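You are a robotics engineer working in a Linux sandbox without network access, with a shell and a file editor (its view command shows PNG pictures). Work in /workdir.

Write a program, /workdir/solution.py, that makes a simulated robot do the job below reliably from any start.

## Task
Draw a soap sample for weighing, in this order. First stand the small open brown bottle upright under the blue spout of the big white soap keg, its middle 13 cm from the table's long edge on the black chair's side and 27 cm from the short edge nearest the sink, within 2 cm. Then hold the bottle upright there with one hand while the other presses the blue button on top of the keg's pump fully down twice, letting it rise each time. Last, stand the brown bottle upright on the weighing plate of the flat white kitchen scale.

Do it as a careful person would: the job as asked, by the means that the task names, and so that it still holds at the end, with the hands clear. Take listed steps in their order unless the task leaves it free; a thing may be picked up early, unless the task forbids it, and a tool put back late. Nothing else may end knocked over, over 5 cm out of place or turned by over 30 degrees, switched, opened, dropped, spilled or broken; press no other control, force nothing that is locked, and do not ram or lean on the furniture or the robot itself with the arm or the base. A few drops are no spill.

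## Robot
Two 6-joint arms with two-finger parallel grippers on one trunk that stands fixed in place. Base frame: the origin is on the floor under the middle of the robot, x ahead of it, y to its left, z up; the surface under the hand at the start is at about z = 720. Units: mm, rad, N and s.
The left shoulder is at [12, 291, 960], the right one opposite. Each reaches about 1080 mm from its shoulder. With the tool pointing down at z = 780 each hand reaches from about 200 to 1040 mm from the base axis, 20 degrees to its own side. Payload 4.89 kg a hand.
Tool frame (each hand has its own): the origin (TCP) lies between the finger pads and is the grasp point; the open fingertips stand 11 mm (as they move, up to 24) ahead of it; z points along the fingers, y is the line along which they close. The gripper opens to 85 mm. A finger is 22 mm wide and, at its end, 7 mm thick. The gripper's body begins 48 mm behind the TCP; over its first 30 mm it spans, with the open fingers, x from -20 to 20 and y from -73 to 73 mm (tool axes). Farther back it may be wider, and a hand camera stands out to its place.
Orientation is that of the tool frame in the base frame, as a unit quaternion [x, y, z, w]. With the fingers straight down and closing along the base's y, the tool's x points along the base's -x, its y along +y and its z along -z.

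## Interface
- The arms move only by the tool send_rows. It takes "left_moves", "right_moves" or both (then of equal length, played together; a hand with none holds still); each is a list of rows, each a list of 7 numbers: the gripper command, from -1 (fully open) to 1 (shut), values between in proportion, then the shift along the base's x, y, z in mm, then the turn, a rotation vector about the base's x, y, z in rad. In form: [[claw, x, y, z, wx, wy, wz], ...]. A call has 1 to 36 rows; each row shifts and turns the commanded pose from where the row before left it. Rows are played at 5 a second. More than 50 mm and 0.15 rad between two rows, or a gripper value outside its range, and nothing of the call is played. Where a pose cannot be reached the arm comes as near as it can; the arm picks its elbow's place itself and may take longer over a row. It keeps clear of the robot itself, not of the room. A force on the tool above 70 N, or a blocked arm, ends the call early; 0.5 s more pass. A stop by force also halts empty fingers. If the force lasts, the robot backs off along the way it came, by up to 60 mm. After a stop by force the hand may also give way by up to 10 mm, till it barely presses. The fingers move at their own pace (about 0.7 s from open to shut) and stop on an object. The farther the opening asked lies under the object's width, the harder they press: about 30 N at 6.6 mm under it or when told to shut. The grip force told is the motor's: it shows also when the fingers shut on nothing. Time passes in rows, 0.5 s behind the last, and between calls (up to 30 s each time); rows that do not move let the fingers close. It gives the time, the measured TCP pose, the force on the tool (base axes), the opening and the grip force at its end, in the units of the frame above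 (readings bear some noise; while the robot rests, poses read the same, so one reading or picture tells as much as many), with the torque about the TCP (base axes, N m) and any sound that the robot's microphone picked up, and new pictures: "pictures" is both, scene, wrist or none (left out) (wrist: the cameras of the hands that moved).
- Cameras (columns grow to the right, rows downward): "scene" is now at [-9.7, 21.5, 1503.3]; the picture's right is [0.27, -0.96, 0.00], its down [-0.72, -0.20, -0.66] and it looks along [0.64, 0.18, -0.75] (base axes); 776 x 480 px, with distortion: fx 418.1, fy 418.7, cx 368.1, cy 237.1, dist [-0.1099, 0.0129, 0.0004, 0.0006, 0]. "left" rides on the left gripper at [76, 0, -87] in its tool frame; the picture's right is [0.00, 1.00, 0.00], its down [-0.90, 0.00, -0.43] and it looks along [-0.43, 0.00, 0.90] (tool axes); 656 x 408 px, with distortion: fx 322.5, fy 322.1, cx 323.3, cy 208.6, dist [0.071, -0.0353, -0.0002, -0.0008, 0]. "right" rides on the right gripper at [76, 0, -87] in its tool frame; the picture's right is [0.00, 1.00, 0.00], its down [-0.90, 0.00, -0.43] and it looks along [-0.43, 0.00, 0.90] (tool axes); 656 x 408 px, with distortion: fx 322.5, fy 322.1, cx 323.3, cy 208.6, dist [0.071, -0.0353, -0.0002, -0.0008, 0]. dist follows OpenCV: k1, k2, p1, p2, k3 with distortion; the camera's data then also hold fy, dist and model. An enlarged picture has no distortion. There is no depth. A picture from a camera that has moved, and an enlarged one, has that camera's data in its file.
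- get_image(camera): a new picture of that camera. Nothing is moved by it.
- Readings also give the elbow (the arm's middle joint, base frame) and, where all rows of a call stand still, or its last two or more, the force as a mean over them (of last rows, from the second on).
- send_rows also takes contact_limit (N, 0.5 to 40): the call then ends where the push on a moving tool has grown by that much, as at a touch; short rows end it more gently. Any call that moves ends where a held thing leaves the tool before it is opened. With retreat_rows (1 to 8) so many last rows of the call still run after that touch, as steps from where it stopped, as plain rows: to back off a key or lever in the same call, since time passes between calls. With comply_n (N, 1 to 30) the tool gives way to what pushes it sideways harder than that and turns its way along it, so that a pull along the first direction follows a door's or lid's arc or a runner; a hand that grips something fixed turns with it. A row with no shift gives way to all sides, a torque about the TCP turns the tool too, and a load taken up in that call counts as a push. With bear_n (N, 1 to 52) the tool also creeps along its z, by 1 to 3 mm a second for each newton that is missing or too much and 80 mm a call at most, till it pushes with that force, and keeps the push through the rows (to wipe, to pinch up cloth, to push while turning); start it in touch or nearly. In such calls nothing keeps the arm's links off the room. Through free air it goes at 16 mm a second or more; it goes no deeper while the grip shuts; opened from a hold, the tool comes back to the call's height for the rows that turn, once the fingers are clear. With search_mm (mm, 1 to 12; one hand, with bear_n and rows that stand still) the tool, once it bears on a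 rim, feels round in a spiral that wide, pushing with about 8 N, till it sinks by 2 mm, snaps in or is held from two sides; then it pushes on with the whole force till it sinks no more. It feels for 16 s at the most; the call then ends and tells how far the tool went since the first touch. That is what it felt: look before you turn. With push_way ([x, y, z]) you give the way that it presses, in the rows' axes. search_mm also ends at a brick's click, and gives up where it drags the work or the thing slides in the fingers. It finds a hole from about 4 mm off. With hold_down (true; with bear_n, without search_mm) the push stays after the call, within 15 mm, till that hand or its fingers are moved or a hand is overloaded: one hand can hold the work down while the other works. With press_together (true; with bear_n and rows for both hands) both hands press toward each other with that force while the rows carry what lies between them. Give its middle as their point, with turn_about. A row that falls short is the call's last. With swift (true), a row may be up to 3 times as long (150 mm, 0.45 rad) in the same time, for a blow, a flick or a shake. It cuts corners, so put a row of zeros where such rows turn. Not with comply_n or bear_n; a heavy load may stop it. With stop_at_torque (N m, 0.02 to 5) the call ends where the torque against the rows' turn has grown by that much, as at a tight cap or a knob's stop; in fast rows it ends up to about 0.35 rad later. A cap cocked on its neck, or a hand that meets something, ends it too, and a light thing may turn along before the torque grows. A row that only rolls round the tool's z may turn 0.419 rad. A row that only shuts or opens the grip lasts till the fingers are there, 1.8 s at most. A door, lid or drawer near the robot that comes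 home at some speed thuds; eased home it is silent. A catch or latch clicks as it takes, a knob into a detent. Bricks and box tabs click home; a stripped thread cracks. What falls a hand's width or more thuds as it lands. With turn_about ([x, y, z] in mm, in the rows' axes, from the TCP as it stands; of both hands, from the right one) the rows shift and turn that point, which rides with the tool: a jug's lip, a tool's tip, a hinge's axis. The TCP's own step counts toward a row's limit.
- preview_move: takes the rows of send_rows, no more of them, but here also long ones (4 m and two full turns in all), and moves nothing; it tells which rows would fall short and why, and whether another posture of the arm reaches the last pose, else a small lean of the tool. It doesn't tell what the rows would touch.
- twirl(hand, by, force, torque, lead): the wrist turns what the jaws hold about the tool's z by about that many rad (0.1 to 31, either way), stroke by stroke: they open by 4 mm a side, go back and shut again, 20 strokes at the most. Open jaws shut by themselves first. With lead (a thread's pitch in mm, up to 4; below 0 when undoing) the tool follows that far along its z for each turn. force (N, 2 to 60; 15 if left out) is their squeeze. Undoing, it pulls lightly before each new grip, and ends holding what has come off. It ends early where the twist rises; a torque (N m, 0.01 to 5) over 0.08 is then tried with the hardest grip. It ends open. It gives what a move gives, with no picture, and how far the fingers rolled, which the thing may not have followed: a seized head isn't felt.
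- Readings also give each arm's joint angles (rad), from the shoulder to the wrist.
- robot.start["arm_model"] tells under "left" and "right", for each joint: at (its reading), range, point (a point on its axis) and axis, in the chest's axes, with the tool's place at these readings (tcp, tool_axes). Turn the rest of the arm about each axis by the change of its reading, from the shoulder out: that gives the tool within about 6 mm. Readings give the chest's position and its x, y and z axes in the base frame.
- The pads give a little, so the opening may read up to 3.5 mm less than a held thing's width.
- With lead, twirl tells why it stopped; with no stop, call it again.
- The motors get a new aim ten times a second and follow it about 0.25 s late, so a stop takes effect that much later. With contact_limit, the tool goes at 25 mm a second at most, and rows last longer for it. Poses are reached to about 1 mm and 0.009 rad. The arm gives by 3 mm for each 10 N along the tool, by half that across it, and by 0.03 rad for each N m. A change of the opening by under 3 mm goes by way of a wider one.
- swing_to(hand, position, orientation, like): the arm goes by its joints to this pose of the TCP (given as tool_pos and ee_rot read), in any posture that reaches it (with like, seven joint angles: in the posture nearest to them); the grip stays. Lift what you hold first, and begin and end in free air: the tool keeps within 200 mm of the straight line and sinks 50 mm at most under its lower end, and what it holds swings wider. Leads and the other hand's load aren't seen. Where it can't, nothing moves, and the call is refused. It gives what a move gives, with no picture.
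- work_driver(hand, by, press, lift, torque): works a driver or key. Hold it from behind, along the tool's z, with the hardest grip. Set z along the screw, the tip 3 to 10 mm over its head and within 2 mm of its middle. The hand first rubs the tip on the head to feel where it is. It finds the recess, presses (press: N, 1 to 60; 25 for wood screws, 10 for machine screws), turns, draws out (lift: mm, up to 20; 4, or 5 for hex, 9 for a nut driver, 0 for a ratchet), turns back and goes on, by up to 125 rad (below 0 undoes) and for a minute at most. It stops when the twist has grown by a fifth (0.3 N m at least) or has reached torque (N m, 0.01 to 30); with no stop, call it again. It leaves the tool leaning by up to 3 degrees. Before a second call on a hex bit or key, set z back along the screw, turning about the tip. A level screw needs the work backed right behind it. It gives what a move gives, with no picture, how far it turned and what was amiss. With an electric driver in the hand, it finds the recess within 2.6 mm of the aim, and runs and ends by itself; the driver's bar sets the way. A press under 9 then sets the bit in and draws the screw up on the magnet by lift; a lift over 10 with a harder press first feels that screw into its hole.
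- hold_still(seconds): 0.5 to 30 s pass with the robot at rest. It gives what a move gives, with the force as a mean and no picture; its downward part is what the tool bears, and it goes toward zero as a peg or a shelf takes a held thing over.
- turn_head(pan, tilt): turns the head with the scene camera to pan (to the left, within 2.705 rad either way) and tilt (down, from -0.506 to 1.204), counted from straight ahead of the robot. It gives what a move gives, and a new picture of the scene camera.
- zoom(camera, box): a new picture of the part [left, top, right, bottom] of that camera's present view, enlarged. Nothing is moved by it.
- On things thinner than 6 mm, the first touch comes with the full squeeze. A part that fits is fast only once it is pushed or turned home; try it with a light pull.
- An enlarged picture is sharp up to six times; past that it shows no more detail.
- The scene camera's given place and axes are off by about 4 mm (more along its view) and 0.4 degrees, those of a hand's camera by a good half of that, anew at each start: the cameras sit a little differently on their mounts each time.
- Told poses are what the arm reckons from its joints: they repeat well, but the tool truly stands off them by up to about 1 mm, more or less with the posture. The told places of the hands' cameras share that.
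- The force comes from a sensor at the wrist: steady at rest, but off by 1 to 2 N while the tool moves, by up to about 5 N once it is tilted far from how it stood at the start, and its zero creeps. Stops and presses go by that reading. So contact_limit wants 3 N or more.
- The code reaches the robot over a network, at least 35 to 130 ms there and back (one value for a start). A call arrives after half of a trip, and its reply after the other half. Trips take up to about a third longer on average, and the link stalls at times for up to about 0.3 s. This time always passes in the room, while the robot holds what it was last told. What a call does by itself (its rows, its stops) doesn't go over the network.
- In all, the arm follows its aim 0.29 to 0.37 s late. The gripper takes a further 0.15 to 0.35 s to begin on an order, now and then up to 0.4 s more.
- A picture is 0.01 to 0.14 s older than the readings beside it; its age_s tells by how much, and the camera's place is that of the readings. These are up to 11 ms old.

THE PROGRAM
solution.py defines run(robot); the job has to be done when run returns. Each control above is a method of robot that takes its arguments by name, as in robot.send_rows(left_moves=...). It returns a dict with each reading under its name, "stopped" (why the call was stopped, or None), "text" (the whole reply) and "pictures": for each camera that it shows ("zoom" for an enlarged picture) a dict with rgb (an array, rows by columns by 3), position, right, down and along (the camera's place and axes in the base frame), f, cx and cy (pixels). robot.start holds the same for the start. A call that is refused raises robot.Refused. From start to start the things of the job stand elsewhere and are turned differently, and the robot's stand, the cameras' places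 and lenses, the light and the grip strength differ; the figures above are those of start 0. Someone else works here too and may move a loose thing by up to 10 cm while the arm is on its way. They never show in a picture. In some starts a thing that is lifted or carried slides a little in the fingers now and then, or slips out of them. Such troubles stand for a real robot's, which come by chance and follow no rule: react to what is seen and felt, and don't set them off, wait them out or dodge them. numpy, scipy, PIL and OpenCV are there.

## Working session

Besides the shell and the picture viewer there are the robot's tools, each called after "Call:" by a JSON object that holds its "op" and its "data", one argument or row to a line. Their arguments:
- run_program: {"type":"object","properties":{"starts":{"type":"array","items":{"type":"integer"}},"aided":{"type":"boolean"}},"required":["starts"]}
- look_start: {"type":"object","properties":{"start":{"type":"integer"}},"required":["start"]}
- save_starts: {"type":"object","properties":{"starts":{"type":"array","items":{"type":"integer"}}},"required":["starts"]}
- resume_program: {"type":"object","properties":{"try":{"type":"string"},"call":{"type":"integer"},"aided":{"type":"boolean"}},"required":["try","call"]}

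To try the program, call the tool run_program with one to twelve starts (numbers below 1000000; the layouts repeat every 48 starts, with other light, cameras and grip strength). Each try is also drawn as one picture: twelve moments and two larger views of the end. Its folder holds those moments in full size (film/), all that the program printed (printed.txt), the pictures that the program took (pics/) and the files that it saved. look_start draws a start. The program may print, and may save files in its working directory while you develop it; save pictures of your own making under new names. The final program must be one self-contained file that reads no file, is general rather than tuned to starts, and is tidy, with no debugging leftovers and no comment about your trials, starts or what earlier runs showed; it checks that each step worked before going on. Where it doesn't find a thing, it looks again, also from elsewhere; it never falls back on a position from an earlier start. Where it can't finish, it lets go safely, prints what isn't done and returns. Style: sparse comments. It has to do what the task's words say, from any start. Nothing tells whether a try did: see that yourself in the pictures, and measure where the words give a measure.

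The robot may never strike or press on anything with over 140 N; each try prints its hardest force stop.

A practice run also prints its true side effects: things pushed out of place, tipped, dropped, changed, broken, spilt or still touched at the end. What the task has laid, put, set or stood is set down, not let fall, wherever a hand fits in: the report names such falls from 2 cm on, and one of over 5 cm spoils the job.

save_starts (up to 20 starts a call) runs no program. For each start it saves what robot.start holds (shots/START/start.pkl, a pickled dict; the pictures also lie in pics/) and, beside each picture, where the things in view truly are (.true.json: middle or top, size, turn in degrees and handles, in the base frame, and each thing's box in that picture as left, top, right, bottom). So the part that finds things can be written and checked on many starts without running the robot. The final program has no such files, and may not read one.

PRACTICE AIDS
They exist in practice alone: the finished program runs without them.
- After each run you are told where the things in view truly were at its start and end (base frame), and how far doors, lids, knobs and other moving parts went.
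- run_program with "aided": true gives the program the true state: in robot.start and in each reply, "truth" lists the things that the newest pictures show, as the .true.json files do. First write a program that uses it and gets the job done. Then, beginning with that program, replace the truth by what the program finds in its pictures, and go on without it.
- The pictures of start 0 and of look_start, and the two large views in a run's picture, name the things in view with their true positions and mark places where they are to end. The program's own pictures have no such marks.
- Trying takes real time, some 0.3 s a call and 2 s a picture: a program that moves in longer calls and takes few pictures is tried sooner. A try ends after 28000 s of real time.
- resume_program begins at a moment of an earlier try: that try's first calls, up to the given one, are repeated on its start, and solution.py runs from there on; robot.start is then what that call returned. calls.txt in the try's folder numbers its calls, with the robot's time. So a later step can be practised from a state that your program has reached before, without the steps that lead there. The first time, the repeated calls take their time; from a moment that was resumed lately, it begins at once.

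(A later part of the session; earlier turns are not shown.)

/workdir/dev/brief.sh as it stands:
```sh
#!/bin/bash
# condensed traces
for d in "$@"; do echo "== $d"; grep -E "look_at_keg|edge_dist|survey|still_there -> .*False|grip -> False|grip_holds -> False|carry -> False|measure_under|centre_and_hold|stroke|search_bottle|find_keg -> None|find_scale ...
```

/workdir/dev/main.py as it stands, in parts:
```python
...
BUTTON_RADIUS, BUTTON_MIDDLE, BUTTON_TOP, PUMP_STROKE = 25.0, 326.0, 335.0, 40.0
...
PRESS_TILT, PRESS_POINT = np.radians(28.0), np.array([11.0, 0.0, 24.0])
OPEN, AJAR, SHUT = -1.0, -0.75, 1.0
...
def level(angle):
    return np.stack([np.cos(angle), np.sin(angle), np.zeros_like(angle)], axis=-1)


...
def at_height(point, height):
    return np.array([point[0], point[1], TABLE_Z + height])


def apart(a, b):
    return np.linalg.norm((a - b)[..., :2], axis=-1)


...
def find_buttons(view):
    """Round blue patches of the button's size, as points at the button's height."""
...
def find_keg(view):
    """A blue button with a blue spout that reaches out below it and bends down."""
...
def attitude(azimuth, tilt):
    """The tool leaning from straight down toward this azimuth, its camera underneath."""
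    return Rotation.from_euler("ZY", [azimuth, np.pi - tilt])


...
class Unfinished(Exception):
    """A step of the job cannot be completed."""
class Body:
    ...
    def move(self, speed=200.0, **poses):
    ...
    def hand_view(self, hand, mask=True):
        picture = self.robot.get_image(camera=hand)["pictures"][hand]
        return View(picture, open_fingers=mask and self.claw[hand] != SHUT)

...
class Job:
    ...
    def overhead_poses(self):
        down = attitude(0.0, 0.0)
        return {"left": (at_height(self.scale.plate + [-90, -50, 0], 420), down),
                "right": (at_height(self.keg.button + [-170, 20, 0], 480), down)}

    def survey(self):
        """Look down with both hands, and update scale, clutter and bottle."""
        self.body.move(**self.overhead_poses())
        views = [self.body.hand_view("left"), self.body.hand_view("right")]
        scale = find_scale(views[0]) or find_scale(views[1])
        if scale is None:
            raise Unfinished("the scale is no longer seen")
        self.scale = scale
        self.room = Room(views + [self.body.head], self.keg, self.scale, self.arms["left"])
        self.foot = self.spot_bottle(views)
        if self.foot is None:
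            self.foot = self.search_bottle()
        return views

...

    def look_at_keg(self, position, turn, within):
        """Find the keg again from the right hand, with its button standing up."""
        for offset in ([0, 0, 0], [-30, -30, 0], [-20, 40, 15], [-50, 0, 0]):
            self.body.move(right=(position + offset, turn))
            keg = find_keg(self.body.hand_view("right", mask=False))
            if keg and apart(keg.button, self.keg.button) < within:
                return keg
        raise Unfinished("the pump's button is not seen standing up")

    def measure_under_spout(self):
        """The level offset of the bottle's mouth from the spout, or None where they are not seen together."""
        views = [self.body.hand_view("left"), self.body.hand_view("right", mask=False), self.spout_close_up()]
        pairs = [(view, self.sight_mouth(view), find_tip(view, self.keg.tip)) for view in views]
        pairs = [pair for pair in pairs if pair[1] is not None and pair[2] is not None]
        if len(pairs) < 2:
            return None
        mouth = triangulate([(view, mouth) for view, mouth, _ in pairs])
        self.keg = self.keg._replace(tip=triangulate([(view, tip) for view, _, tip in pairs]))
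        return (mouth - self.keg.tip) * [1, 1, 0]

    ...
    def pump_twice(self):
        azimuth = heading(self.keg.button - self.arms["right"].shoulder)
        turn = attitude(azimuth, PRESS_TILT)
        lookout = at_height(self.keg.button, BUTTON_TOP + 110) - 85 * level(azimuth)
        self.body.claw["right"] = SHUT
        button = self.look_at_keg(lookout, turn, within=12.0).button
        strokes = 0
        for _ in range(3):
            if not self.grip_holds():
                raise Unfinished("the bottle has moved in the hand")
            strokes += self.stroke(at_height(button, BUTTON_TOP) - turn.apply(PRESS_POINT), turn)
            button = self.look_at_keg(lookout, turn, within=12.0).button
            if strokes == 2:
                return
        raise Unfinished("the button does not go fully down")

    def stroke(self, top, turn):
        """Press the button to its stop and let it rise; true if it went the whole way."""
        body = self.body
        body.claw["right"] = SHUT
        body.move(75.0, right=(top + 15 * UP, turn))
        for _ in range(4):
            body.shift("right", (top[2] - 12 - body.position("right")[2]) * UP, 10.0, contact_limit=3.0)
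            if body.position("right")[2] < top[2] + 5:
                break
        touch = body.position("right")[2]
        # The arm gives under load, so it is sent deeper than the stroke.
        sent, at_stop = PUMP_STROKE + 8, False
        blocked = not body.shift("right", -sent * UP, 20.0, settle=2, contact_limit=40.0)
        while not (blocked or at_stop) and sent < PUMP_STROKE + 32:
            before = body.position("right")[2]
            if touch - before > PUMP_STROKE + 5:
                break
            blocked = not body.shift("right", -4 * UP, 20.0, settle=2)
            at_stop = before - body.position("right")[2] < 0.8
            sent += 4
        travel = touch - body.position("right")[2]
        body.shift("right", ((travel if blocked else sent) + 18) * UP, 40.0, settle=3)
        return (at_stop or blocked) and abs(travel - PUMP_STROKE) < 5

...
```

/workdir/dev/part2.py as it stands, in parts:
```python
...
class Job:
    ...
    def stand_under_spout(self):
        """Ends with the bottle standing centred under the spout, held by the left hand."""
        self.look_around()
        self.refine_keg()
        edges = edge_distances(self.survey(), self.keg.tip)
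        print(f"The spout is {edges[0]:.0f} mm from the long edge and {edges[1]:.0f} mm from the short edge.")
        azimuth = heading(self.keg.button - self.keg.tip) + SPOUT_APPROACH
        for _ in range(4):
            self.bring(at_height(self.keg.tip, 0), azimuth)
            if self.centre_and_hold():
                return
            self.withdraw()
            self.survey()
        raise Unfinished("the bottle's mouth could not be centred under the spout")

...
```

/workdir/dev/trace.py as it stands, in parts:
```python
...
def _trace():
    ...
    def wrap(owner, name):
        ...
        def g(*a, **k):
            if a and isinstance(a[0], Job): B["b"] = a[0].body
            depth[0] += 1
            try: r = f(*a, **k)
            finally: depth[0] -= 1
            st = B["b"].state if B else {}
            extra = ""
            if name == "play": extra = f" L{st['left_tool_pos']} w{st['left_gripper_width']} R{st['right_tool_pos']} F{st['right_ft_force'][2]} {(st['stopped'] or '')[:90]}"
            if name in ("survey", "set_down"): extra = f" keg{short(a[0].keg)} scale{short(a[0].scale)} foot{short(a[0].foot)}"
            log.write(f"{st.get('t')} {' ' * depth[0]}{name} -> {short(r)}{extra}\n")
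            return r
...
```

Call:
{"op": "run_program", "data": {
  "starts": [0,2,3,10,14,16]
}}

```text
start 0: the program ran to its end; ended at 147 s after 118 calls; force stops 0; side effects: none; picture: runs/008_start0/film.png
truly, at the start (base frame, mm): brown bottle middle [783.0, 10.0, 770.0], turned 105.0 degrees; filling spot top [820.0, -60.0, 720.0], turned 180.0 degrees; soap pump middle [820.0, -210.0, 1040.0], slid to -0.0 (shut 0.0, open 40.0); kitchen scale pan top [623.0, 190.0, 738.0], turned -90.0 degrees
truly, at the end (base frame, mm): brown bottle middle [623.0, 188.0, 788.0], turned 116.0 degrees; filling spot top [820.0, -60.0, 720.0], turned 180.0 degrees; soap pump middle [820.0, -210.0, 1040.0], slid to -0.0 (shut 0.0, open 40.0); kitchen scale pan top [623.0, 190.0, 738.0], turned -90.0 degrees; bottle cap middle [605.0, -250.0, 817.0], turned 180.0 degrees; bottle cap middle [530.0, -180.0, 817.0], turned 180.0 degrees; kitchen scale tare button middle [519.0, 135.0, 739.0], slid to -0.0 (shut 0.0, open 2.0); bottle cap middle [530.0, -260.0, 817.0], turned 180.0 degrees; soap keg middle [820.0, -177.0, 855.0], turned 180.0 degrees; kitchen scale middle [605.0, 190.0, 729.0], turned -90.0 degrees; small bottle middle [513.0, 360.0, 772.0], turned 60.0 degrees; small bottle middle [592.0, 363.0, 772.0], turned 100.0 degrees; small soap bottle middle [605.0, -250.0, 772.0], turned 180.0 degrees
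truly, parts that move: soap pump slides from 0 (shut) to 40 (open) mm: -0 at the start, -0 to 40 on the way, -0 at the end; kitchen scale tare button slides from 0 (shut) to 2 (open) mm: -0 at the start, -0 to -0 on the way, -0 at the end
The sample is drawn and stands on the scale.

start 2: the program ran to its end; ended at 154 s after 130 calls; force stops 0; side effects: none; picture: runs/008_start2/film.png
truly, at the start (base frame, mm): brown bottle middle [736.0, -99.0, 770.0], turned 87.0 degrees; filling spot top [920.0, -10.0, 720.0], turned -180.0 degrees; soap pump middle [920.0, -160.0, 1040.0], slid to -0.0 (shut 0.0, open 40.0); kitchen scale pan top [723.0, 240.0, 738.0], turned -90.0 degrees
truly, at the end (base frame, mm): brown bottle middle [725.0, 237.0, 788.0], turned 136.0 degrees; filling spot top [920.0, -10.0, 720.0], turned -180.0 degrees; soap pump middle [920.0, -160.0, 1040.0], slid to -0.0 (shut 0.0, open 40.0); kitchen scale pan top [723.0, 240.0, 738.0], turned -90.0 degrees; bottle cap middle [705.0, -200.0, 817.0], turned -180.0 degrees; bottle cap middle [630.0, -130.0, 817.0], turned -180.0 degrees; kitchen scale tare button middle [619.0, 185.0, 739.0], slid to -0.0 (shut 0.0, open 2.0); bottle cap middle [630.0, -210.0, 817.0], turned -180.0 degrees; soap keg middle [920.0, -127.0, 855.0], turned -180.0 degrees; kitchen scale middle [705.0, 240.0, 729.0], turned -90.0 degrees; small bottle middle [612.0, 410.0, 772.0], turned 60.0 degrees; small soap bottle middle [705.0, -200.0, 772.0], turned -180.0 degrees; small bottle middle [692.0, 413.0, 772.0], turned 100.0 degrees
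truly, parts that move: soap pump slides from 0 (shut) to 40 (open) mm: -0 at the start, -0 to 40 on the way, -0 at the end; kitchen scale tare button slides from 0 (shut) to 2 (open) mm: -0 at the start, -0 to -0 on the way, -0 at the end
The sample is drawn and stands on the scale.

start 3: the program ran to its end; ended at 154 s after 122 calls; force stops 0; side effects: none; picture: runs/008_start3/film.png
truly, at the start (base frame, mm): brown bottle middle [671.0, -96.0, 770.0], turned -161.0 degrees; filling spot top [820.0, -10.0, 720.0], turned -180.0 degrees; soap pump middle [820.0, -160.0, 1040.0], slid to -0.0 (shut 0.0, open 40.0); kitchen scale pan top [623.0, 240.0, 738.0], turned -90.0 degrees
truly, at the end (base frame, mm): brown bottle middle [618.0, 242.0, 788.0], turned -134.0 degrees; filling spot top [820.0, -10.0, 720.0], turned -180.0 degrees; soap pump middle [820.0, -160.0, 1040.0], slid to -0.0 (shut 0.0, open 40.0); kitchen scale pan top [623.0, 240.0, 738.0], turned -90.0 degrees; bottle cap middle [605.0, -200.0, 817.0], turned -180.0 degrees; bottle cap middle [530.0, -130.0, 817.0], turned -180.0 degrees; kitchen scale tare button middle [519.0, 185.0, 739.0], slid to -0.0 (shut 0.0, open 2.0); bottle cap middle [530.0, -210.0, 817.0], turned -180.0 degrees; soap keg middle [820.0, -127.0, 855.0], turned -180.0 degrees; kitchen scale middle [605.0, 240.0, 729.0], turned -90.0 degrees; small bottle middle [512.0, 410.0, 772.0], turned 60.0 degrees; small bottle middle [592.0, 413.0, 772.0], turned 100.0 degrees; small soap bottle middle [605.0, -200.0, 772.0], turned -180.0 degrees
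truly, parts that move: soap pump slides from 0 (shut) to 40 (open) mm: -0 at the start, -0 to 40 on the way, -0 at the end; kitchen scale tare button slides from 0 (shut) to 2 (open) mm: -0 at the start, -0 to -0 on the way, -0 at the end
The sample is drawn and stands on the scale.

start 10: the program ran to its end; ended at 158 s after 134 calls; force stops 0; side effects: none; picture: runs/008_start10/film.png
truly, at the start (base frame, mm): brown bottle middle [439.0, -90.0, 770.0], turned -103.0 degrees; filling spot top [820.0, 40.0, 720.0], turned 180.0 degrees; soap pump middle [820.0, -110.0, 1040.0], slid to -0.0 (shut 0.0, open 40.0); kitchen scale pan top [623.0, 290.0, 738.0], turned -90.0 degrees; bottle cap middle [530.0, -160.0, 817.0], turned 180.0 degrees; bottle cap middle [605.0, -150.0, 817.0], turned 180.0 degrees; bottle cap middle [530.0, -80.0, 817.0], turned 180.0 degrees
truly, at the end (base frame, mm): brown bottle middle [620.0, 287.0, 788.0], turned -83.0 degrees; filling spot top [820.0, 40.0, 720.0], turned 180.0 degrees; soap pump middle [820.0, -110.0, 1040.0], slid to -0.0 (shut 0.0, open 40.0); kitchen scale pan top [623.0, 290.0, 738.0], turned -90.0 degrees; bottle cap middle [605.0, -150.0, 817.0], turned 180.0 degrees; bottle cap middle [530.0, -80.0, 817.0], turned 180.0 degrees; kitchen scale tare button middle [519.0, 235.0, 739.0], slid to -0.0 (shut 0.0, open 2.0); bottle cap middle [530.0, -160.0, 817.0], turned 180.0 degrees; soap keg middle [820.0, -77.0, 855.0], turned 180.0 degrees; kitchen scale middle [605.0, 290.0, 729.0], turned -90.0 degrees; small bottle middle [513.0, 460.0, 772.0], turned 60.0 degrees; small bottle middle [592.0, 463.0, 772.0], turned 100.0 degrees; small soap bottle middle [605.0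, -150.0, 772.0], turned 180.0 degrees
truly, parts that move: soap pump slides from 0 (shut) to 40 (open) mm: -0 at the start, -0 to 40 on the way, -0 at the end; kitchen scale tare button slides from 0 (shut) to 2 (open) mm: -0 at the start, -0 to -0 on the way, -0 at the end
The sample is drawn and stands on the scale.

start 14: the program ran to its end; ended at 150 s after 122 calls; force stops 0; side effects: none; picture: runs/008_start14/film.png
truly, at the start (base frame, mm): brown bottle middle [737.0, -98.0, 770.0], turned -170.0 degrees; filling spot top [870.0, -10.0, 720.0], turned 180.0 degrees; soap pump middle [870.0, -160.0, 1040.0], slid to -0.0 (shut 0.0, open 40.0); kitchen scale pan top [673.0, 240.0, 738.0], turned -90.0 degrees
truly, at the end (base frame, mm): brown bottle middle [670.0, 238.0, 788.0], turned -144.0 degrees; filling spot top [870.0, -10.0, 720.0], turned 180.0 degrees; soap pump middle [870.0, -160.0, 1040.0], slid to -0.0 (shut 0.0, open 40.0); kitchen scale pan top [673.0, 240.0, 738.0], turned -90.0 degrees; bottle cap middle [655.0, -200.0, 817.0], turned 180.0 degrees; bottle cap middle [580.0, -130.0, 817.0], turned 180.0 degrees; kitchen scale tare button middle [569.0, 185.0, 739.0], slid to -0.0 (shut 0.0, open 2.0); bottle cap middle [580.0, -210.0, 817.0], turned 180.0 degrees; soap keg middle [870.0, -127.0, 855.0], turned 180.0 degrees; kitchen scale middle [655.0, 240.0, 729.0], turned -90.0 degrees; small bottle middle [563.0, 410.0, 772.0], turned 60.0 degrees; small soap bottle middle [655.0, -200.0, 772.0], turned 180.0 degrees; small bottle middle [642.0, 413.0, 772.0], turned 100.0 degrees
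truly, parts that move: soap pump slides from 0 (shut) to 40 (open) mm: -0 at the start, -0 to 40 on the way, -0 at the end; kitchen scale tare button slides from 0 (shut) to 2 (open) mm: -0 at the start, -0 to -0 on the way, -0 at the end
The sample is drawn and stands on the scale.

start 16: the program ran to its end; ended at 156 s after 132 calls; force stops 0; side effects: none; picture: runs/008_start16/film.png
truly, at the start (base frame, mm): brown bottle middle [480.0, 108.0, 770.0], turned -144.0 degrees; filling spot top [870.0, -10.0, 720.0], turned 180.0 degrees; soap pump middle [870.0, -160.0, 1040.0], slid to -0.0 (shut 0.0, open 40.0); kitchen scale pan top [673.0, 240.0, 738.0], turned -90.0 degrees
truly, at the end (base frame, mm): brown bottle middle [671.0, 238.0, 788.0], turned -125.0 degrees; filling spot top [870.0, -10.0, 720.0], turned 180.0 degrees; soap pump middle [870.0, -160.0, 1040.0], slid to -0.0 (shut 0.0, open 40.0); kitchen scale pan top [673.0, 240.0, 738.0], turned -90.0 degrees; bottle cap middle [655.0, -200.0, 817.0], turned 180.0 degrees; bottle cap middle [580.0, -130.0, 817.0], turned 180.0 degrees; kitchen scale tare button middle [569.0, 185.0, 739.0], slid to -0.0 (shut 0.0, open 2.0); bottle cap middle [580.0, -210.0, 817.0], turned 180.0 degrees; soap keg middle [870.0, -127.0, 855.0], turned 180.0 degrees; kitchen scale middle [655.0, 240.0, 729.0], turned -90.0 degrees; small bottle middle [563.0, 410.0, 772.0], turned 60.0 degrees; small bottle middle [642.0, 413.0, 772.0], turned 100.0 degrees; small soap bottle middle [655.0, -200.0, 772.0], turned 180.0 degrees
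truly, parts that move: soap pump slides from 0 (shut) to 40 (open) mm: -0 at the start, -0 to 40 on the way, -0 at the end; kitchen scale tare button slides from 0 (shut) to 2 (open) mm: -0 at the start, -0 to -0 on the way, -0 at the end
The sample is drawn and stands on the scale.
```

```bash
cd /workdir && dev/brief.sh runs/008_start*
```

```text
== runs/008_start0
7.8 look_at_keg -> ([ 821.6 -210.7 1046. ],[817.7 -60.8 855. ])
9.2 survey ->  scale([605. 187.5 738. ],0.02) foot[781. 12.6 720. ]
9.2 edge_distances -> [130. 268.]
35.4 measure_under_spout -> [-4.9 -0. -0. ]
50.3 measure_under_spout -> [ 0.4 -0.3 -0. ]
56.1 centre_and_hold -> True
58.5 look_at_keg -> ([ 817.6 -210.3 1046. ],[ 939.1 -122.3 855. ])
73.5 stroke -> True
75.1 find_keg -> None
76.6 look_at_keg -> ([ 818.2 -209.6 1046. ],[814.3 -59.7 855. ])
92.0 stroke -> True
93.5 look_at_keg -> ([ 817.7 -210.6 1046. ],[ 939.2 -122.6 855. ])
102.3 survey ->  scale([605. 187.5 738. ],0.02) foot[819.8 -59.5 720. ]
146.3 survey ->  scale([605. 187.5 738. ],0.02) foot[619. 194.1 738. ]
   min likeness: 0.91:0.00 0.92:0.00 0.93:0.00 0.94:0.00 
== runs/008_start10
8.4 look_at_keg -> ([ 822.7 -109. 1046. ],[818.8 41. 855. ])
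9.7 survey ->  scale([607.5 285. 738. ],-0.02) foot[440.9 -90.6 720. ]
9.7 edge_distances -> [128. 270.]
51.3 measure_under_spout -> [-6.7 4.9 -0. ]
66.1 measure_under_spout -> [ 0.3 -0.7 -0. ]
71.8 centre_and_hold -> True
74.1 look_at_keg -> ([ 819.8 -108.8 1046. ],[930.3 -7.3 855. ])
88.7 stroke -> True
90.2 look_at_keg -> ([ 819.8 -109.1 1046. ],[930.2 -7.6 855. ])
105.0 stroke -> True
106.5 look_at_keg -> ([ 819.2 -109.4 1046. ],[929.7 -7.9 855. ])
115.0 survey ->  scale([607.5 285. 738. ],-0.02) foot[819.5 42.5 720. ]
157.5 survey ->  scale([607.5 285. 738. ],-0.02) foot[620.9 283.6 738. ]
   min likeness: 0.97:0.00 0.98:0.00 0.98:0.00 0.98:0.00 
== runs/008_start14
8.3 look_at_keg -> ([ 865.6 -160.1 1046. ],[865.6 -10.1 855. ])
9.6 survey ->  scale([655. 237.5 738. ],0.02) foot[732.8 -99.5 720. ]
9.6 edge_distances -> [130. 268.]
40.2 measure_under_spout -> [-10.2 1.5 -0. ]
55.4 measure_under_spout -> [ 0.2 0.5 -0. ]
61.4 centre_and_hold -> True
63.8 look_at_keg -> ([ 866.7 -161.4 1046. ],[986.4 -71. 855. ])
78.9 stroke -> True
80.5 look_at_keg -> ([ 866.6 -161.6 1046. ],[986.2 -71.2 855. ])
95.7 stroke -> True
97.3 look_at_keg -> ([ 866.7 -161.6 1046. ],[984.5 -68.7 855. ])
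106.0 survey ->  scale([655. 237.5 738. ],0.02) foot[866.4 -10.7 720. ]
149.9 survey ->  scale([655. 237.5 738. ],0.02) foot[665.8 236.2 738. ]
   min likeness: 0.97:0.00 0.97:0.00 0.98:0.00 0.98:0.00 
== runs/008_start16
8.1 look_at_keg -> ([ 870.4 -162.7 1046. ],[868.4 -12.7 855. ])
9.4 survey ->  scale([655. 237.5 738. ],0.02) foot[480.7 105.8 720. ]
9.4 edge_distances -> [132. 270.]
48.9 measure_under_spout -> [-5.7 -0.9 -0. ]
63.2 measure_under_spout -> [ 0.7 0.2 -0. ]
69.0 centre_and_hold -> True
71.3 look_at_keg -> ([ 868.9 -162.4 1046. ],[985.7 -68.4 855. ])
86.2 stroke -> True
87.8 look_at_keg -> ([ 869.1 -162.5 1046. ],[986. -68.5 855. ])
102.7 stroke -> True
104.2 look_at_keg -> ([ 868.7 -162.6 1046. ],[985.6 -68.6 855. ])
112.8 survey ->  scale([655. 237.5 738. ],0.02) foot[868.8 -12.9 720. ]
155.6 survey ->  scale([655. 237.5 738. ],0.02) foot[669. 235.8 738. ]
   min likeness: 0.88:0.00 0.88:0.00 0.88:0.00 0.88:0.00 
== runs/008_start2
8.5 look_at_keg -> ([ 926.5 -161.6 1046. ],[924.5 -11.6 855. ])
9.7 survey ->  scale([705. 237.5 738. ],-0.02) foot[ 737. -101.3 720. ]
9.7 edge_distances -> [128. 270.]
42.4 measure_under_spout -> [ 5.4 -2.8 -0. ]
56.4 measure_under_spout -> [ 0.4 0.6 -0. ]
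61.7 centre_and_hold -> True
64.0 find_keg -> None
65.4 look_at_keg -> ([ 927. -158.1 1046. ],[925. -8.1 855. ])
80.7 stroke -> True
82.2 find_keg -> None
83.6 look_at_keg -> ([ 926.6 -158.6 1046. ],[924.7 -8.6 855. ])
98.9 stroke -> True
100.5 find_keg -> None
101.9 look_at_keg -> ([ 926.2 -158.2 1046. ],[924.3 -8.2 855. ])
110.6 survey ->  scale([707.5 237.5 738. ],-0.02) foot[925.9 -11.2 720. ]
153.9 survey ->  scale([707.5 237.5 738. ],-0.02) foot[728.5 237.3 738. ]
   min likeness: 0.96:0.00 0.97:0.00 0.97:0.00 0.97:0.00 
== runs/008_start3
8.1 look_at_keg -> ([ 820.2 -159.5 1046. ],[820.2 -9.5 855. ])
9.6 survey ->  scale([602.5 240. 738. ],-0.02) foot[670. -97.5 720. ]
9.6 edge_distances -> [120. 268.]
41.6 measure_under_spout -> [-3.3 2.9 -0. ]
56.7 measure_under_spout -> [ 0.3 0. -0. ]
63.4 centre_and_hold -> True
65.8 look_at_keg -> ([ 819.8 -159.7 1046. ],[939.3 -69.1 855. ])
81.3 stroke -> True
82.9 look_at_keg -> ([ 819.6 -159.7 1046. ],[939.1 -69. 855. ])
98.2 stroke -> True
99.8 look_at_keg -> ([ 820. -160. 1046.],[939.5 -69.3 855. ])
108.7 survey ->  scale([602.5 240. 738. ],-0.02) foot[821.5 -10.7 720. ]
153.9 survey ->  scale([602.5 240. 738. ],-0.02) foot[618. 239.6 738. ]
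   min likeness: 0.97:0.00 0.98:0.00 0.98:0.00 0.98:0.00 
```

```bash
cd /workdir && python3 - <<'EOF'
s=open('dev/main.py').read()
a=s.index("    def look_at_keg(self"); b=s.index("    def measure_under_spout(self):")
s=s[:a]+'''    def right_views(self, position, turn):
        for offset in ([0, 0, 0], [-30, -30, 0], [-20, 40, 15], [-50, 0, 0]):
            self.body.move(right=(position + offset, turn))
            yield self.body.hand_view("right", mask=False)

    def refine_keg(self):
        poses = self.overhead_poses()
        self.body.move(**poses)
        for view in self.right_views(*poses["right"]):
            keg = find_keg(view)
            if keg and apart(keg.tip, self.keg.tip) < 70:
                self.keg = keg
                return
        raise Unfinished("the keg is not seen from close by")

    def risen_button(self, azimuth):
        lookout = at_height(self.keg.button, BUTTON_TOP + 110) - 85 * level(azimuth)
        for view in self.right_views(lookout, attitude(azimuth, PRESS_TILT)):
            for button in find_buttons(view):
                if apart(button, self.keg.button) < 15:
                    return button
        raise Unfinished("the pump's button is not seen standing up")

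'''+s[b:]
s=s.replace('''        self.body.move(**self.overhead_poses())
        self.keg = self.look_at_keg(*self.overhead_poses()["right"], within=70.0)
''','''        self.refine_keg()
''')
s=s.replace('''        lookout = at_height(self.keg.button, BUTTON_TOP + 110) - 85 * level(azimuth)
        self.body.claw["right"] = SHUT
''','''        self.body.claw["right"] = SHUT
''')
s=s.replace("self.look_at_keg(lookout, turn, within=12.0).button","self.risen_button(azimuth)")
s=s.replace('''        body.claw["right"] = SHUT
        body.move(75.0''','''        body.move(75.0''')
open('dev/main.py','w').write(s)
t=open('dev/trace.py').read().replace('("survey", ','("survey", "refine_keg", ')
open('dev/trace.py','w').write(t)
EOF
cat dev/main.py dev/trace.py > solution.py
cat > dev/brief.sh <<'EOF'
#!/bin/bash
for d in "$@"; do echo -n "== ${d#runs/}: offsets "; grep measure_under $d/trace.txt | sed -E 's/.*-> //; s/ +/ /g; s/ -?0\. ?\]/]/' | tr '\n' ' '
echo -n " edges $(grep edge_dist $d/trace.txt | sed -E 's/.*-> //') strokes $(grep 'stroke ->' $d/trace.txt | sed -E 's/.*-> (.).*/\1/' | tr -d '\n')"
echo " like $(grep label_shift $d/trace.txt | sed -E 's/.*\((.*),(.*)\)/\2:\1/' | sort -n | head -2 | tr '\n' ' ')"
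grep -E "still_there -> .*False|grip -> False|grip_holds -> False|centre_and_hold -> False|search_bottle|find_keg -> None|find_scale -> None|find_tip -> None|sight_mouth -> None" $d/trace.txt | sed -E 's/ +/ /g' | cut -c1-100 | tr '\n' ';' | sed 's/^/     /; s/$/\n/'; done
EOF
```

```text
(no output)
```

Call:
{"op": "run_program", "data": {
  "starts": [4,5,6,7,8,9,11,12,13,15,17,18]
}}

```text
start 4: the program ran to its end; ended at 151 s after 124 calls; force stops 0; side effects: none; picture: runs/009_start4/film.png
truly, at the start (base frame, mm): brown bottle middle [667.0, 11.0, 770.0], turned 76.0 degrees; filling spot top [870.0, -60.0, 720.0], turned -180.0 degrees; soap pump middle [870.0, -210.0, 1040.0], slid to -0.0 (shut 0.0, open 40.0); kitchen scale pan top [673.0, 190.0, 738.0], turned -90.0 degrees
truly, at the end (base frame, mm): brown bottle middle [675.0, 190.0, 788.0], turned 80.0 degrees; filling spot top [870.0, -60.0, 720.0], turned -180.0 degrees; soap pump middle [870.0, -210.0, 1040.0], slid to -0.0 (shut 0.0, open 40.0); kitchen scale pan top [673.0, 190.0, 738.0], turned -90.0 degrees; bottle cap middle [655.0, -250.0, 817.0], turned -180.0 degrees; kitchen scale tare button middle [569.0, 135.0, 739.0], slid to -0.0 (shut 0.0, open 2.0); bottle cap middle [580.0, -180.0, 817.0], turned -180.0 degrees; bottle cap middle [580.0, -260.0, 817.0], turned -180.0 degrees; soap keg middle [870.0, -177.0, 855.0], turned -180.0 degrees; kitchen scale middle [655.0, 190.0, 729.0], turned -90.0 degrees; small bottle middle [562.0, 360.0, 772.0], turned 60.0 degrees; small bottle middle [642.0, 363.0, 772.0], turned 100.0 degrees; small soap bottle middle [655.0, -250.0, 772.0], turned -180.0 degrees
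truly, parts that move: soap pump slides from 0 (shut) to 40 (open) mm: -0 at the start, -0 to 40 on the way, -0 at the end; kitchen scale tare button slides from 0 (shut) to 2 (open) mm: -0 at the start, -0 to -0 on the way, -0 at the end
The sample is drawn and stands on the scale.

start 5: the program ran to its end; ended at 144 s after 112 calls; force stops 0; side effects: none; picture: runs/009_start5/film.png
truly, at the start (base frame, mm): brown bottle middle [568.0, 8.0, 770.0], turned -75.0 degrees; filling spot top [870.0, -10.0, 720.0], turned 180.0 degrees; soap pump middle [870.0, -160.0, 1040.0], slid to -0.0 (shut 0.0, open 40.0); kitchen scale pan top [673.0, 240.0, 738.0], turned -90.0 degrees
truly, at the end (base frame, mm): brown bottle middle [677.0, 236.0, 788.0], turned -46.0 degrees; filling spot top [870.0, -10.0, 720.0], turned 180.0 degrees; soap pump middle [870.0, -160.0, 1040.0], slid to -0.0 (shut 0.0, open 40.0); kitchen scale pan top [673.0, 240.0, 738.0], turned -90.0 degrees; bottle cap middle [655.0, -200.0, 817.0], turned 180.0 degrees; kitchen scale tare button middle [569.0, 185.0, 739.0], slid to -0.0 (shut 0.0, open 2.0); bottle cap middle [580.0, -130.0, 817.0], turned 180.0 degrees; bottle cap middle [580.0, -210.0, 817.0], turned 180.0 degrees; soap keg middle [870.0, -127.0, 855.0], turned 180.0 degrees; kitchen scale middle [655.0, 240.0, 729.0], turned -90.0 degrees; small bottle middle [563.0, 410.0, 772.0], turned 60.0 degrees; small bottle middle [642.0, 413.0, 772.0], turned 100.0 degrees; small soap bottle middle [655.0, -200.0, 772.0], turned 180.0 degrees
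truly, parts that move: soap pump slides from 0 (shut) to 40 (open) mm: -0 at the start, -0 to 40 on the way, -0 at the end; kitchen scale tare button slides from 0 (shut) to 2 (open) mm: -0 at the start, -0 to -0 on the way, -0 at the end
The sample is drawn and stands on the scale.

start 6: the program ran to its end; ended at 204 s after 162 calls; force stops 0; side effects: none; picture: runs/009_start6/film.png
truly, at the start (base frame, mm): brown bottle middle [496.0, 86.0, 770.0], turned 16.0 degrees; filling spot top [870.0, -60.0, 720.0], turned 180.0 degrees; soap pump middle [870.0, -210.0, 1040.0], slid to -0.0 (shut 0.0, open 40.0); kitchen scale pan top [673.0, 190.0, 738.0], turned -90.0 degrees
truly, at the end (base frame, mm): brown bottle middle [668.0, 187.0, 788.0], turned 6.0 degrees; filling spot top [870.0, -60.0, 720.0], turned 180.0 degrees; soap pump middle [870.0, -210.0, 1040.0], slid to -0.0 (shut 0.0, open 40.0); kitchen scale pan top [673.0, 190.0, 738.0], turned -90.0 degrees; bottle cap middle [655.0, -250.0, 817.0], turned 180.0 degrees; kitchen scale tare button middle [569.0, 135.0, 739.0], slid to -0.0 (shut 0.0, open 2.0); bottle cap middle [580.0, -180.0, 817.0], turned 180.0 degrees; bottle cap middle [580.0, -260.0, 817.0], turned 180.0 degrees; soap keg middle [870.0, -177.0, 855.0], turned 180.0 degrees; kitchen scale middle [655.0, 190.0, 729.0], turned -90.0 degrees; small bottle middle [563.0, 360.0, 772.0], turned 60.0 degrees; small bottle middle [642.0, 363.0, 772.0], turned 100.0 degrees; small soap bottle middle [655.0, -250.0, 772.0], turned 180.0 degrees
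truly, parts that move: soap pump slides from 0 (shut) to 40 (open) mm: -0 at the start, -0 to 40 on the way, -0 at the end; kitchen scale tare button slides from 0 (shut) to 2 (open) mm: -0 at the start, -0 to -0 on the way, -0 at the end
The sample is drawn and stands on the scale.

start 7: the program ran to its end; ended at 143 s after 120 calls; force stops 0; side effects: none; picture: runs/009_start7/film.png
truly, at the start (base frame, mm): brown bottle middle [777.0, -28.0, 770.0], turned -170.0 degrees; filling spot top [920.0, -10.0, 720.0], turned 180.0 degrees; soap pump middle [920.0, -160.0, 1040.0], slid to -0.0 (shut 0.0, open 40.0); kitchen scale pan top [723.0, 240.0, 738.0], turned -90.0 degrees
truly, at the end (base frame, mm): brown bottle middle [721.0, 237.0, 788.0], turned -153.0 degrees; filling spot top [920.0, -10.0, 720.0], turned 180.0 degrees; soap pump middle [920.0, -160.0, 1040.0], slid to -0.0 (shut 0.0, open 40.0); kitchen scale pan top [723.0, 240.0, 738.0], turned -90.0 degrees; bottle cap middle [705.0, -200.0, 817.0], turned 180.0 degrees; bottle cap middle [630.0, -130.0, 817.0], turned 180.0 degrees; kitchen scale tare button middle [619.0, 185.0, 739.0], slid to -0.0 (shut 0.0, open 2.0); bottle cap middle [630.0, -210.0, 817.0], turned 180.0 degrees; soap keg middle [920.0, -127.0, 855.0], turned 180.0 degrees; kitchen scale middle [705.0, 240.0, 729.0], turned -90.0 degrees; small bottle middle [613.0, 410.0, 772.0], turned 60.0 degrees; small soap bottle middle [705.0, -200.0, 772.0], turned 180.0 degrees; small bottle middle [692.0, 413.0, 772.0], turned 100.0 degrees
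truly, parts that move: soap pump slides from 0 (shut) to 40 (open) mm: -0 at the start, -0 to 40 on the way, -0 at the end; kitchen scale tare button slides from 0 (shut) to 2 (open) mm: -0 at the start, -0 to -0 on the way, -0 at the end
The sample is drawn and stands on the scale.

start 8: the program ran to its end; ended at 133 s after 108 calls; force stops 0; side effects: none; picture: runs/009_start8/film.png
truly, at the start (base frame, mm): brown bottle middle [596.0, 124.0, 770.0], turned -3.0 degrees; filling spot top [820.0, 40.0, 720.0], turned 180.0 degrees; soap pump middle [820.0, -110.0, 1040.0], slid to -0.0 (shut 0.0, open 40.0); kitchen scale pan top [623.0, 290.0, 738.0], turned -90.0 degrees
truly, at the end (base frame, mm): brown bottle middle [626.0, 284.0, 788.0], turned 16.0 degrees; filling spot top [820.0, 40.0, 720.0], turned 180.0 degrees; soap pump middle [820.0, -110.0, 1040.0], slid to -0.0 (shut 0.0, open 40.0); kitchen scale pan top [623.0, 290.0, 738.0], turned -90.0 degrees; bottle cap middle [605.0, -150.0, 817.0], turned 180.0 degrees; bottle cap middle [530.0, -80.0, 817.0], turned 180.0 degrees; kitchen scale tare button middle [519.0, 235.0, 739.0], slid to -0.0 (shut 0.0, open 2.0); bottle cap middle [530.0, -160.0, 817.0], turned 180.0 degrees; soap keg middle [820.0, -77.0, 855.0], turned 180.0 degrees; kitchen scale middle [605.0, 290.0, 729.0], turned -90.0 degrees; small bottle middle [513.0, 460.0, 772.0], turned 60.0 degrees; small soap bottle middle [605.0, -150.0, 772.0], turned 180.0 degrees; small bottle middle [592.0, 463.0, 772.0], turned 100.0 degrees
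truly, parts that move: soap pump slides from 0 (shut) to 40 (open) mm: -0 at the start, -0 to 40 on the way, -0 at the end; kitchen scale tare button slides from 0 (shut) to 2 (open) mm: -0 at the start, -0 to -0 on the way, -0 at the end
The sample is drawn and stands on the scale.

start 9: the program ran to its end; ended at 138 s after 118 calls; force stops 0; side effects: none; picture: runs/009_start9/film.png
truly, at the start (base frame, mm): brown bottle middle [822.0, -11.0, 770.0], turned 88.0 degrees; filling spot top [920.0, -60.0, 720.0], turned -180.0 degrees; soap pump middle [920.0, -210.0, 1040.0], slid to -0.0 (shut 0.0, open 40.0); kitchen scale pan top [723.0, 190.0, 738.0], turned -90.0 degrees
truly, at the end (base frame, mm): brown bottle middle [723.0, 195.0, 788.0], turned 98.0 degrees; filling spot top [920.0, -60.0, 720.0], turned -180.0 degrees; soap pump middle [920.0, -210.0, 1040.0], slid to -0.0 (shut 0.0, open 40.0); kitchen scale pan top [723.0, 190.0, 738.0], turned -90.0 degrees; bottle cap middle [705.0, -250.0, 817.0], turned -180.0 degrees; bottle cap middle [630.0, -180.0, 817.0], turned -180.0 degrees; kitchen scale tare button middle [619.0, 135.0, 739.0], slid to -0.0 (shut 0.0, open 2.0); bottle cap middle [630.0, -260.0, 817.0], turned -180.0 degrees; soap keg middle [920.0, -177.0, 855.0], turned -180.0 degrees; kitchen scale middle [705.0, 190.0, 729.0], turned -90.0 degrees; small bottle middle [612.0, 360.0, 772.0], turned 60.0 degrees; small bottle middle [692.0, 363.0, 772.0], turned 100.0 degrees; small soap bottle middle [705.0, -250.0, 772.0], turned -180.0 degrees
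truly, parts that move: soap pump slides from 0 (shut) to 40 (open) mm: -0 at the start, -0 to 40 on the way, -0 at the end; kitchen scale tare button slides from 0 (shut) to 2 (open) mm: -0 at the start, -0 to -0 on the way, -0 at the end
The sample is drawn and stands on the scale.

start 11: the program ran to its end; ended at 157 s after 126 calls; force stops 0; side effects: none; picture: runs/009_start11/film.png
truly, at the start (base frame, mm): brown bottle middle [578.0, 77.0, 770.0], turned 125.0 degrees; filling spot top [820.0, 40.0, 720.0], turned -180.0 degrees; soap pump middle [820.0, -110.0, 1040.0], slid to -0.0 (shut 0.0, open 40.0); kitchen scale pan top [623.0, 290.0, 738.0], turned -90.0 degrees
truly, at the end (base frame, mm): brown bottle middle [621.0, 288.0, 788.0], turned 144.0 degrees; filling spot top [820.0, 40.0, 720.0], turned -180.0 degrees; soap pump middle [820.0, -110.0, 1040.0], slid to -0.0 (shut 0.0, open 40.0); kitchen scale pan top [623.0, 290.0, 738.0], turned -90.0 degrees; bottle cap middle [605.0, -150.0, 817.0], turned -180.0 degrees; kitchen scale tare button middle [519.0, 235.0, 739.0], slid to -0.0 (shut 0.0, open 2.0); bottle cap middle [530.0, -80.0, 817.0], turned -180.0 degrees; bottle cap middle [530.0, -160.0, 817.0], turned -180.0 degrees; soap keg middle [820.0, -77.0, 855.0], turned 180.0 degrees; kitchen scale middle [605.0, 290.0, 729.0], turned -90.0 degrees; small bottle middle [512.0, 460.0, 772.0], turned 60.0 degrees; small soap bottle middle [605.0, -150.0, 772.0], turned -180.0 degrees; small bottle middle [592.0, 463.0, 772.0], turned 100.0 degrees
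truly, parts that move: soap pump slides from 0 (shut) to 40 (open) mm: -0 at the start, -0 to 40 on the way, -0 at the end; kitchen scale tare button slides from 0 (shut) to 2 (open) mm: -0 at the start, -0 to -0 on the way, -0 at the end
The sample is drawn and stands on the scale.

start 12: the program ran to its end; ended at 156 s after 128 calls; force stops 0; side effects: none; picture: runs/009_start12/film.png
truly, at the start (base frame, mm): brown bottle middle [495.0, -30.0, 770.0], turned -27.0 degrees; filling spot top [820.0, -10.0, 720.0], turned 180.0 degrees; soap pump middle [820.0, -160.0, 1040.0], slid to -0.0 (shut 0.0, open 40.0); kitchen scale pan top [623.0, 240.0, 738.0], turned -90.0 degrees
truly, at the end (base frame, mm): brown bottle middle [624.0, 238.0, 788.0], turned 8.0 degrees; filling spot top [820.0, -10.0, 720.0], turned 180.0 degrees; soap pump middle [820.0, -160.0, 1040.0], slid to -0.0 (shut 0.0, open 40.0); kitchen scale pan top [623.0, 240.0, 738.0], turned -90.0 degrees; bottle cap middle [605.0, -200.0, 817.0], turned 180.0 degrees; bottle cap middle [530.0, -130.0, 817.0], turned 180.0 degrees; kitchen scale tare button middle [519.0, 185.0, 739.0], slid to -0.0 (shut 0.0, open 2.0); bottle cap middle [530.0, -210.0, 817.0], turned 180.0 degrees; soap keg middle [820.0, -127.0, 855.0], turned 180.0 degrees; kitchen scale middle [605.0, 240.0, 729.0], turned -90.0 degrees; small bottle middle [513.0, 410.0, 772.0], turned 60.0 degrees; small bottle middle [592.0, 413.0, 772.0], turned 100.0 degrees; small soap bottle middle [605.0, -200.0, 772.0], turned 180.0 degrees
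truly, parts that move: soap pump slides from 0 (shut) to 40 (open) mm: -0 at the start, -0 to 40 on the way, -0 at the end; kitchen scale tare button slides from 0 (shut) to 2 (open) mm: -0 at the start, -0 to -0 on the way, -0 at the end
The sample is drawn and stands on the scale.

start 13: the program ran to its end; ended at 136 s after 112 calls; force stops 0; side effects: none; picture: runs/009_start13/film.png
truly, at the start (base frame, mm): brown bottle middle [554.0, 93.0, 770.0], turned 0.0 degrees; filling spot top [870.0, -10.0, 720.0], turned -180.0 degrees; soap pump middle [870.0, -160.0, 1040.0], slid to -0.0 (shut 0.0, open 40.0); kitchen scale pan top [673.0, 240.0, 738.0], turned -90.0 degrees
truly, at the end (base frame, mm): brown bottle middle [673.0, 242.0, 788.0], turned 18.0 degrees; filling spot top [870.0, -10.0, 720.0], turned -180.0 degrees; soap pump middle [870.0, -160.0, 1040.0], slid to -0.0 (shut 0.0, open 40.0); kitchen scale pan top [673.0, 240.0, 738.0], turned -90.0 degrees; bottle cap middle [655.0, -200.0, 817.0], turned -180.0 degrees; bottle cap middle [580.0, -130.0, 817.0], turned -180.0 degrees; kitchen scale tare button middle [569.0, 185.0, 739.0], slid to -0.0 (shut 0.0, open 2.0); bottle cap middle [580.0, -210.0, 817.0], turned -180.0 degrees; soap keg middle [870.0, -127.0, 855.0], turned -180.0 degrees; kitchen scale middle [655.0, 240.0, 729.0], turned -90.0 degrees; small bottle middle [562.0, 410.0, 772.0], turned 60.0 degrees; small bottle middle [642.0, 413.0, 772.0], turned 100.0 degrees; small soap bottle middle [655.0, -200.0, 772.0], turned -180.0 degrees
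truly, parts that move: soap pump slides from 0 (shut) to 40 (open) mm: -0 at the start, -0 to 40 on the way, -0 at the end; kitchen scale tare button slides from 0 (shut) to 2 (open) mm: -0 at the start, -0 to -0 on the way, -0 at the end
The sample is drawn and stands on the scale.

start 15: the program ran to its end; ended at 151 s after 127 calls; force stops 0; side effects: none; picture: runs/009_start15/film.png
truly, at the start (base frame, mm): brown bottle middle [650.0, 55.0, 770.0], turned -93.0 degrees; filling spot top [920.0, 40.0, 720.0], turned -180.0 degrees; soap pump middle [920.0, -110.0, 1040.0], slid to -0.0 (shut 0.0, open 40.0); kitchen scale pan top [723.0, 290.0, 738.0], turned -90.0 degrees
truly, at the end (base frame, mm): brown bottle middle [717.0, 294.0, 788.0], turned -66.0 degrees; filling spot top [920.0, 40.0, 720.0], turned -180.0 degrees; soap pump middle [920.0, -110.0, 1040.0], slid to -0.0 (shut 0.0, open 40.0); kitchen scale pan top [723.0, 290.0, 738.0], turned -90.0 degrees; bottle cap middle [705.0, -150.0, 817.0], turned -180.0 degrees; bottle cap middle [630.0, -80.0, 817.0], turned -180.0 degrees; kitchen scale tare button middle [619.0, 235.0, 739.0], slid to -0.0 (shut 0.0, open 2.0); bottle cap middle [630.0, -160.0, 817.0], turned -180.0 degrees; soap keg middle [920.0, -77.0, 855.0], turned -180.0 degrees; kitchen scale middle [705.0, 290.0, 729.0], turned -90.0 degrees; small bottle middle [612.0, 460.0, 772.0], turned 60.0 degrees; small bottle middle [692.0, 463.0, 772.0], turned 100.0 degrees; small soap bottle middle [705.0, -150.0, 772.0], turned -180.0 degrees
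truly, parts that move: soap pump slides from 0 (shut) to 40 (open) mm: -0 at the start, -0 to 40 on the way, -0 at the end; kitchen scale tare button slides from 0 (shut) to 2 (open) mm: -0 at the start, -0 to -0 on the way, -0 at the end
The sample is drawn and stands on the scale.

start 17: the program ran to its end; ended at 155 s after 132 calls; force stops 0; side effects: none; picture: runs/009_start17/film.png
truly, at the start (base frame, mm): brown bottle middle [472.0, 80.0, 770.0], turned -39.0 degrees; filling spot top [870.0, -10.0, 720.0], turned 180.0 degrees; soap pump middle [870.0, -160.0, 1040.0], slid to -0.0 (shut 0.0, open 40.0); kitchen scale pan top [673.0, 240.0, 738.0], turned -90.0 degrees
truly, at the end (base frame, mm): brown bottle middle [674.0, 239.0, 788.0], turned -14.0 degrees; filling spot top [870.0, -10.0, 720.0], turned 180.0 degrees; soap pump middle [870.0, -160.0, 1040.0], slid to -0.0 (shut 0.0, open 40.0); kitchen scale pan top [673.0, 240.0, 738.0], turned -90.0 degrees; bottle cap middle [655.0, -200.0, 817.0], turned 180.0 degrees; kitchen scale tare button middle [569.0, 185.0, 739.0], slid to -0.0 (shut 0.0, open 2.0); bottle cap middle [580.0, -130.0, 817.0], turned 180.0 degrees; bottle cap middle [580.0, -210.0, 817.0], turned 180.0 degrees; soap keg middle [870.0, -127.0, 855.0], turned 180.0 degrees; kitchen scale middle [655.0, 240.0, 729.0], turned -90.0 degrees; small bottle middle [563.0, 410.0, 772.0], turned 60.0 degrees; small bottle middle [642.0, 413.0, 772.0], turned 100.0 degrees; small soap bottle middle [655.0, -200.0, 772.0], turned 180.0 degrees
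truly, parts that move: soap pump slides from 0 (shut) to 40 (open) mm: -0 at the start, -0 to 40 on the way, -0 at the end; kitchen scale tare button slides from 0 (shut) to 2 (open) mm: -0 at the start, -0 to -0 on the way, -0 at the end
The sample is drawn and stands on the scale.

start 18: the program ran to its end; ended at 152 s after 124 calls; force stops 0; side effects: none; picture: runs/009_start18/film.png
truly, at the start (base frame, mm): brown bottle middle [617.0, 51.0, 770.0], turned 9.0 degrees; filling spot top [870.0, 40.0, 720.0], turned -180.0 degrees; soap pump middle [870.0, -110.0, 1040.0], slid to -0.0 (shut 0.0, open 40.0); kitchen scale pan top [673.0, 290.0, 738.0], turned -90.0 degrees
truly, at the end (base frame, mm): brown bottle middle [673.0, 291.0, 788.0], turned 26.0 degrees; filling spot top [870.0, 40.0, 720.0], turned -180.0 degrees; soap pump middle [870.0, -110.0, 1040.0], slid to -0.0 (shut 0.0, open 40.0); kitchen scale pan top [673.0, 290.0, 738.0], turned -90.0 degrees; bottle cap middle [655.0, -150.0, 817.0], turned -180.0 degrees; bottle cap middle [580.0, -80.0, 817.0], turned -180.0 degrees; kitchen scale tare button middle [569.0, 235.0, 739.0], slid to -0.0 (shut 0.0, open 2.0); bottle cap middle [580.0, -160.0, 817.0], turned -180.0 degrees; soap keg middle [870.0, -77.0, 855.0], turned -180.0 degrees; kitchen scale middle [655.0, 290.0, 729.0], turned -90.0 degrees; small bottle middle [562.0, 460.0, 772.0], turned 60.0 degrees; small bottle middle [642.0, 463.0, 772.0], turned 100.0 degrees; small soap bottle middle [655.0, -150.0, 772.0], turned -180.0 degrees
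truly, parts that move: soap pump slides from 0 (shut) to 40 (open) mm: -0 at the start, -0 to 40 on the way, -0 at the end; kitchen scale tare button slides from 0 (shut) to 2 (open) mm: -0 at the start, -0 to -0 on the way, -0 at the end
The sample is drawn and stands on the scale.
```

```bash
cd /workdir && dev/brief.sh runs/009_start*
```

```text
== 009_start11: offsets [-0.1 -2.] [ 0.2 0.3]  edges [124. 270.] strokes TT like 0.91:0.00 0.91:0.00 
== 009_start12: offsets [ 1.2 -2.] [ 0.8 0.8]  edges [122. 268.] strokes TT like 0.96:0.00 0.97:0.00 
== 009_start13: offsets [-0. -0.1]  edges [128. 268.] strokes TT like 0.89:0.00 0.89:0.00 
== 009_start15: offsets [-0.4 1.6] [ 0.6 0.2]  edges [114. 262.] strokes TT like 0.96:0.00 0.96:0.00 
== 009_start17: offsets [ 5.6 2.] [-0.1 0.1]  edges [118. 276.] strokes TT like 0.97:0.00 0.97:0.00 
== 009_start18: offsets [ 2.6 1.3] [ 0.9 0.2]  edges [120. 270.] strokes TT like 0.91:0.00 0.92:0.00 
== 009_start4: offsets [ 4.4 -4.4] [ 0.4 -0.1]  edges [130. 270.] strokes TT like 0.85:0.00 0.85:0.00 
== 009_start5: offsets [ 1. 0.7]  edges [130. 270.] strokes TT like 0.80:3.31 0.80:3.31 
== 009_start6: offsets [-8.1 6.7] [ 0.5 -0.7]  edges [120. 270.] strokes TT like 0.96:0.00 0.96:0.00 
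     18.3 still_there -> (None,False);30.8 still_there -> (None,False);43.5 still_there -> (None,False);
== 009_start7: offsets [ 2.3 -3.3] [ 0.7 -0.2]  edges [128. 268.] strokes TT like 0.96:0.00 0.96:0.00 
== 009_start8: offsets [ 1.2 0.2]  edges [128. 272.] strokes TT like 0.93:0.00 0.94:0.00 
== 009_start9: offsets [-5.2 5.4] [ 0.1 0.5]  edges [128. 268.] strokes TT like 0.81:2.95 0.82:2.95 
```

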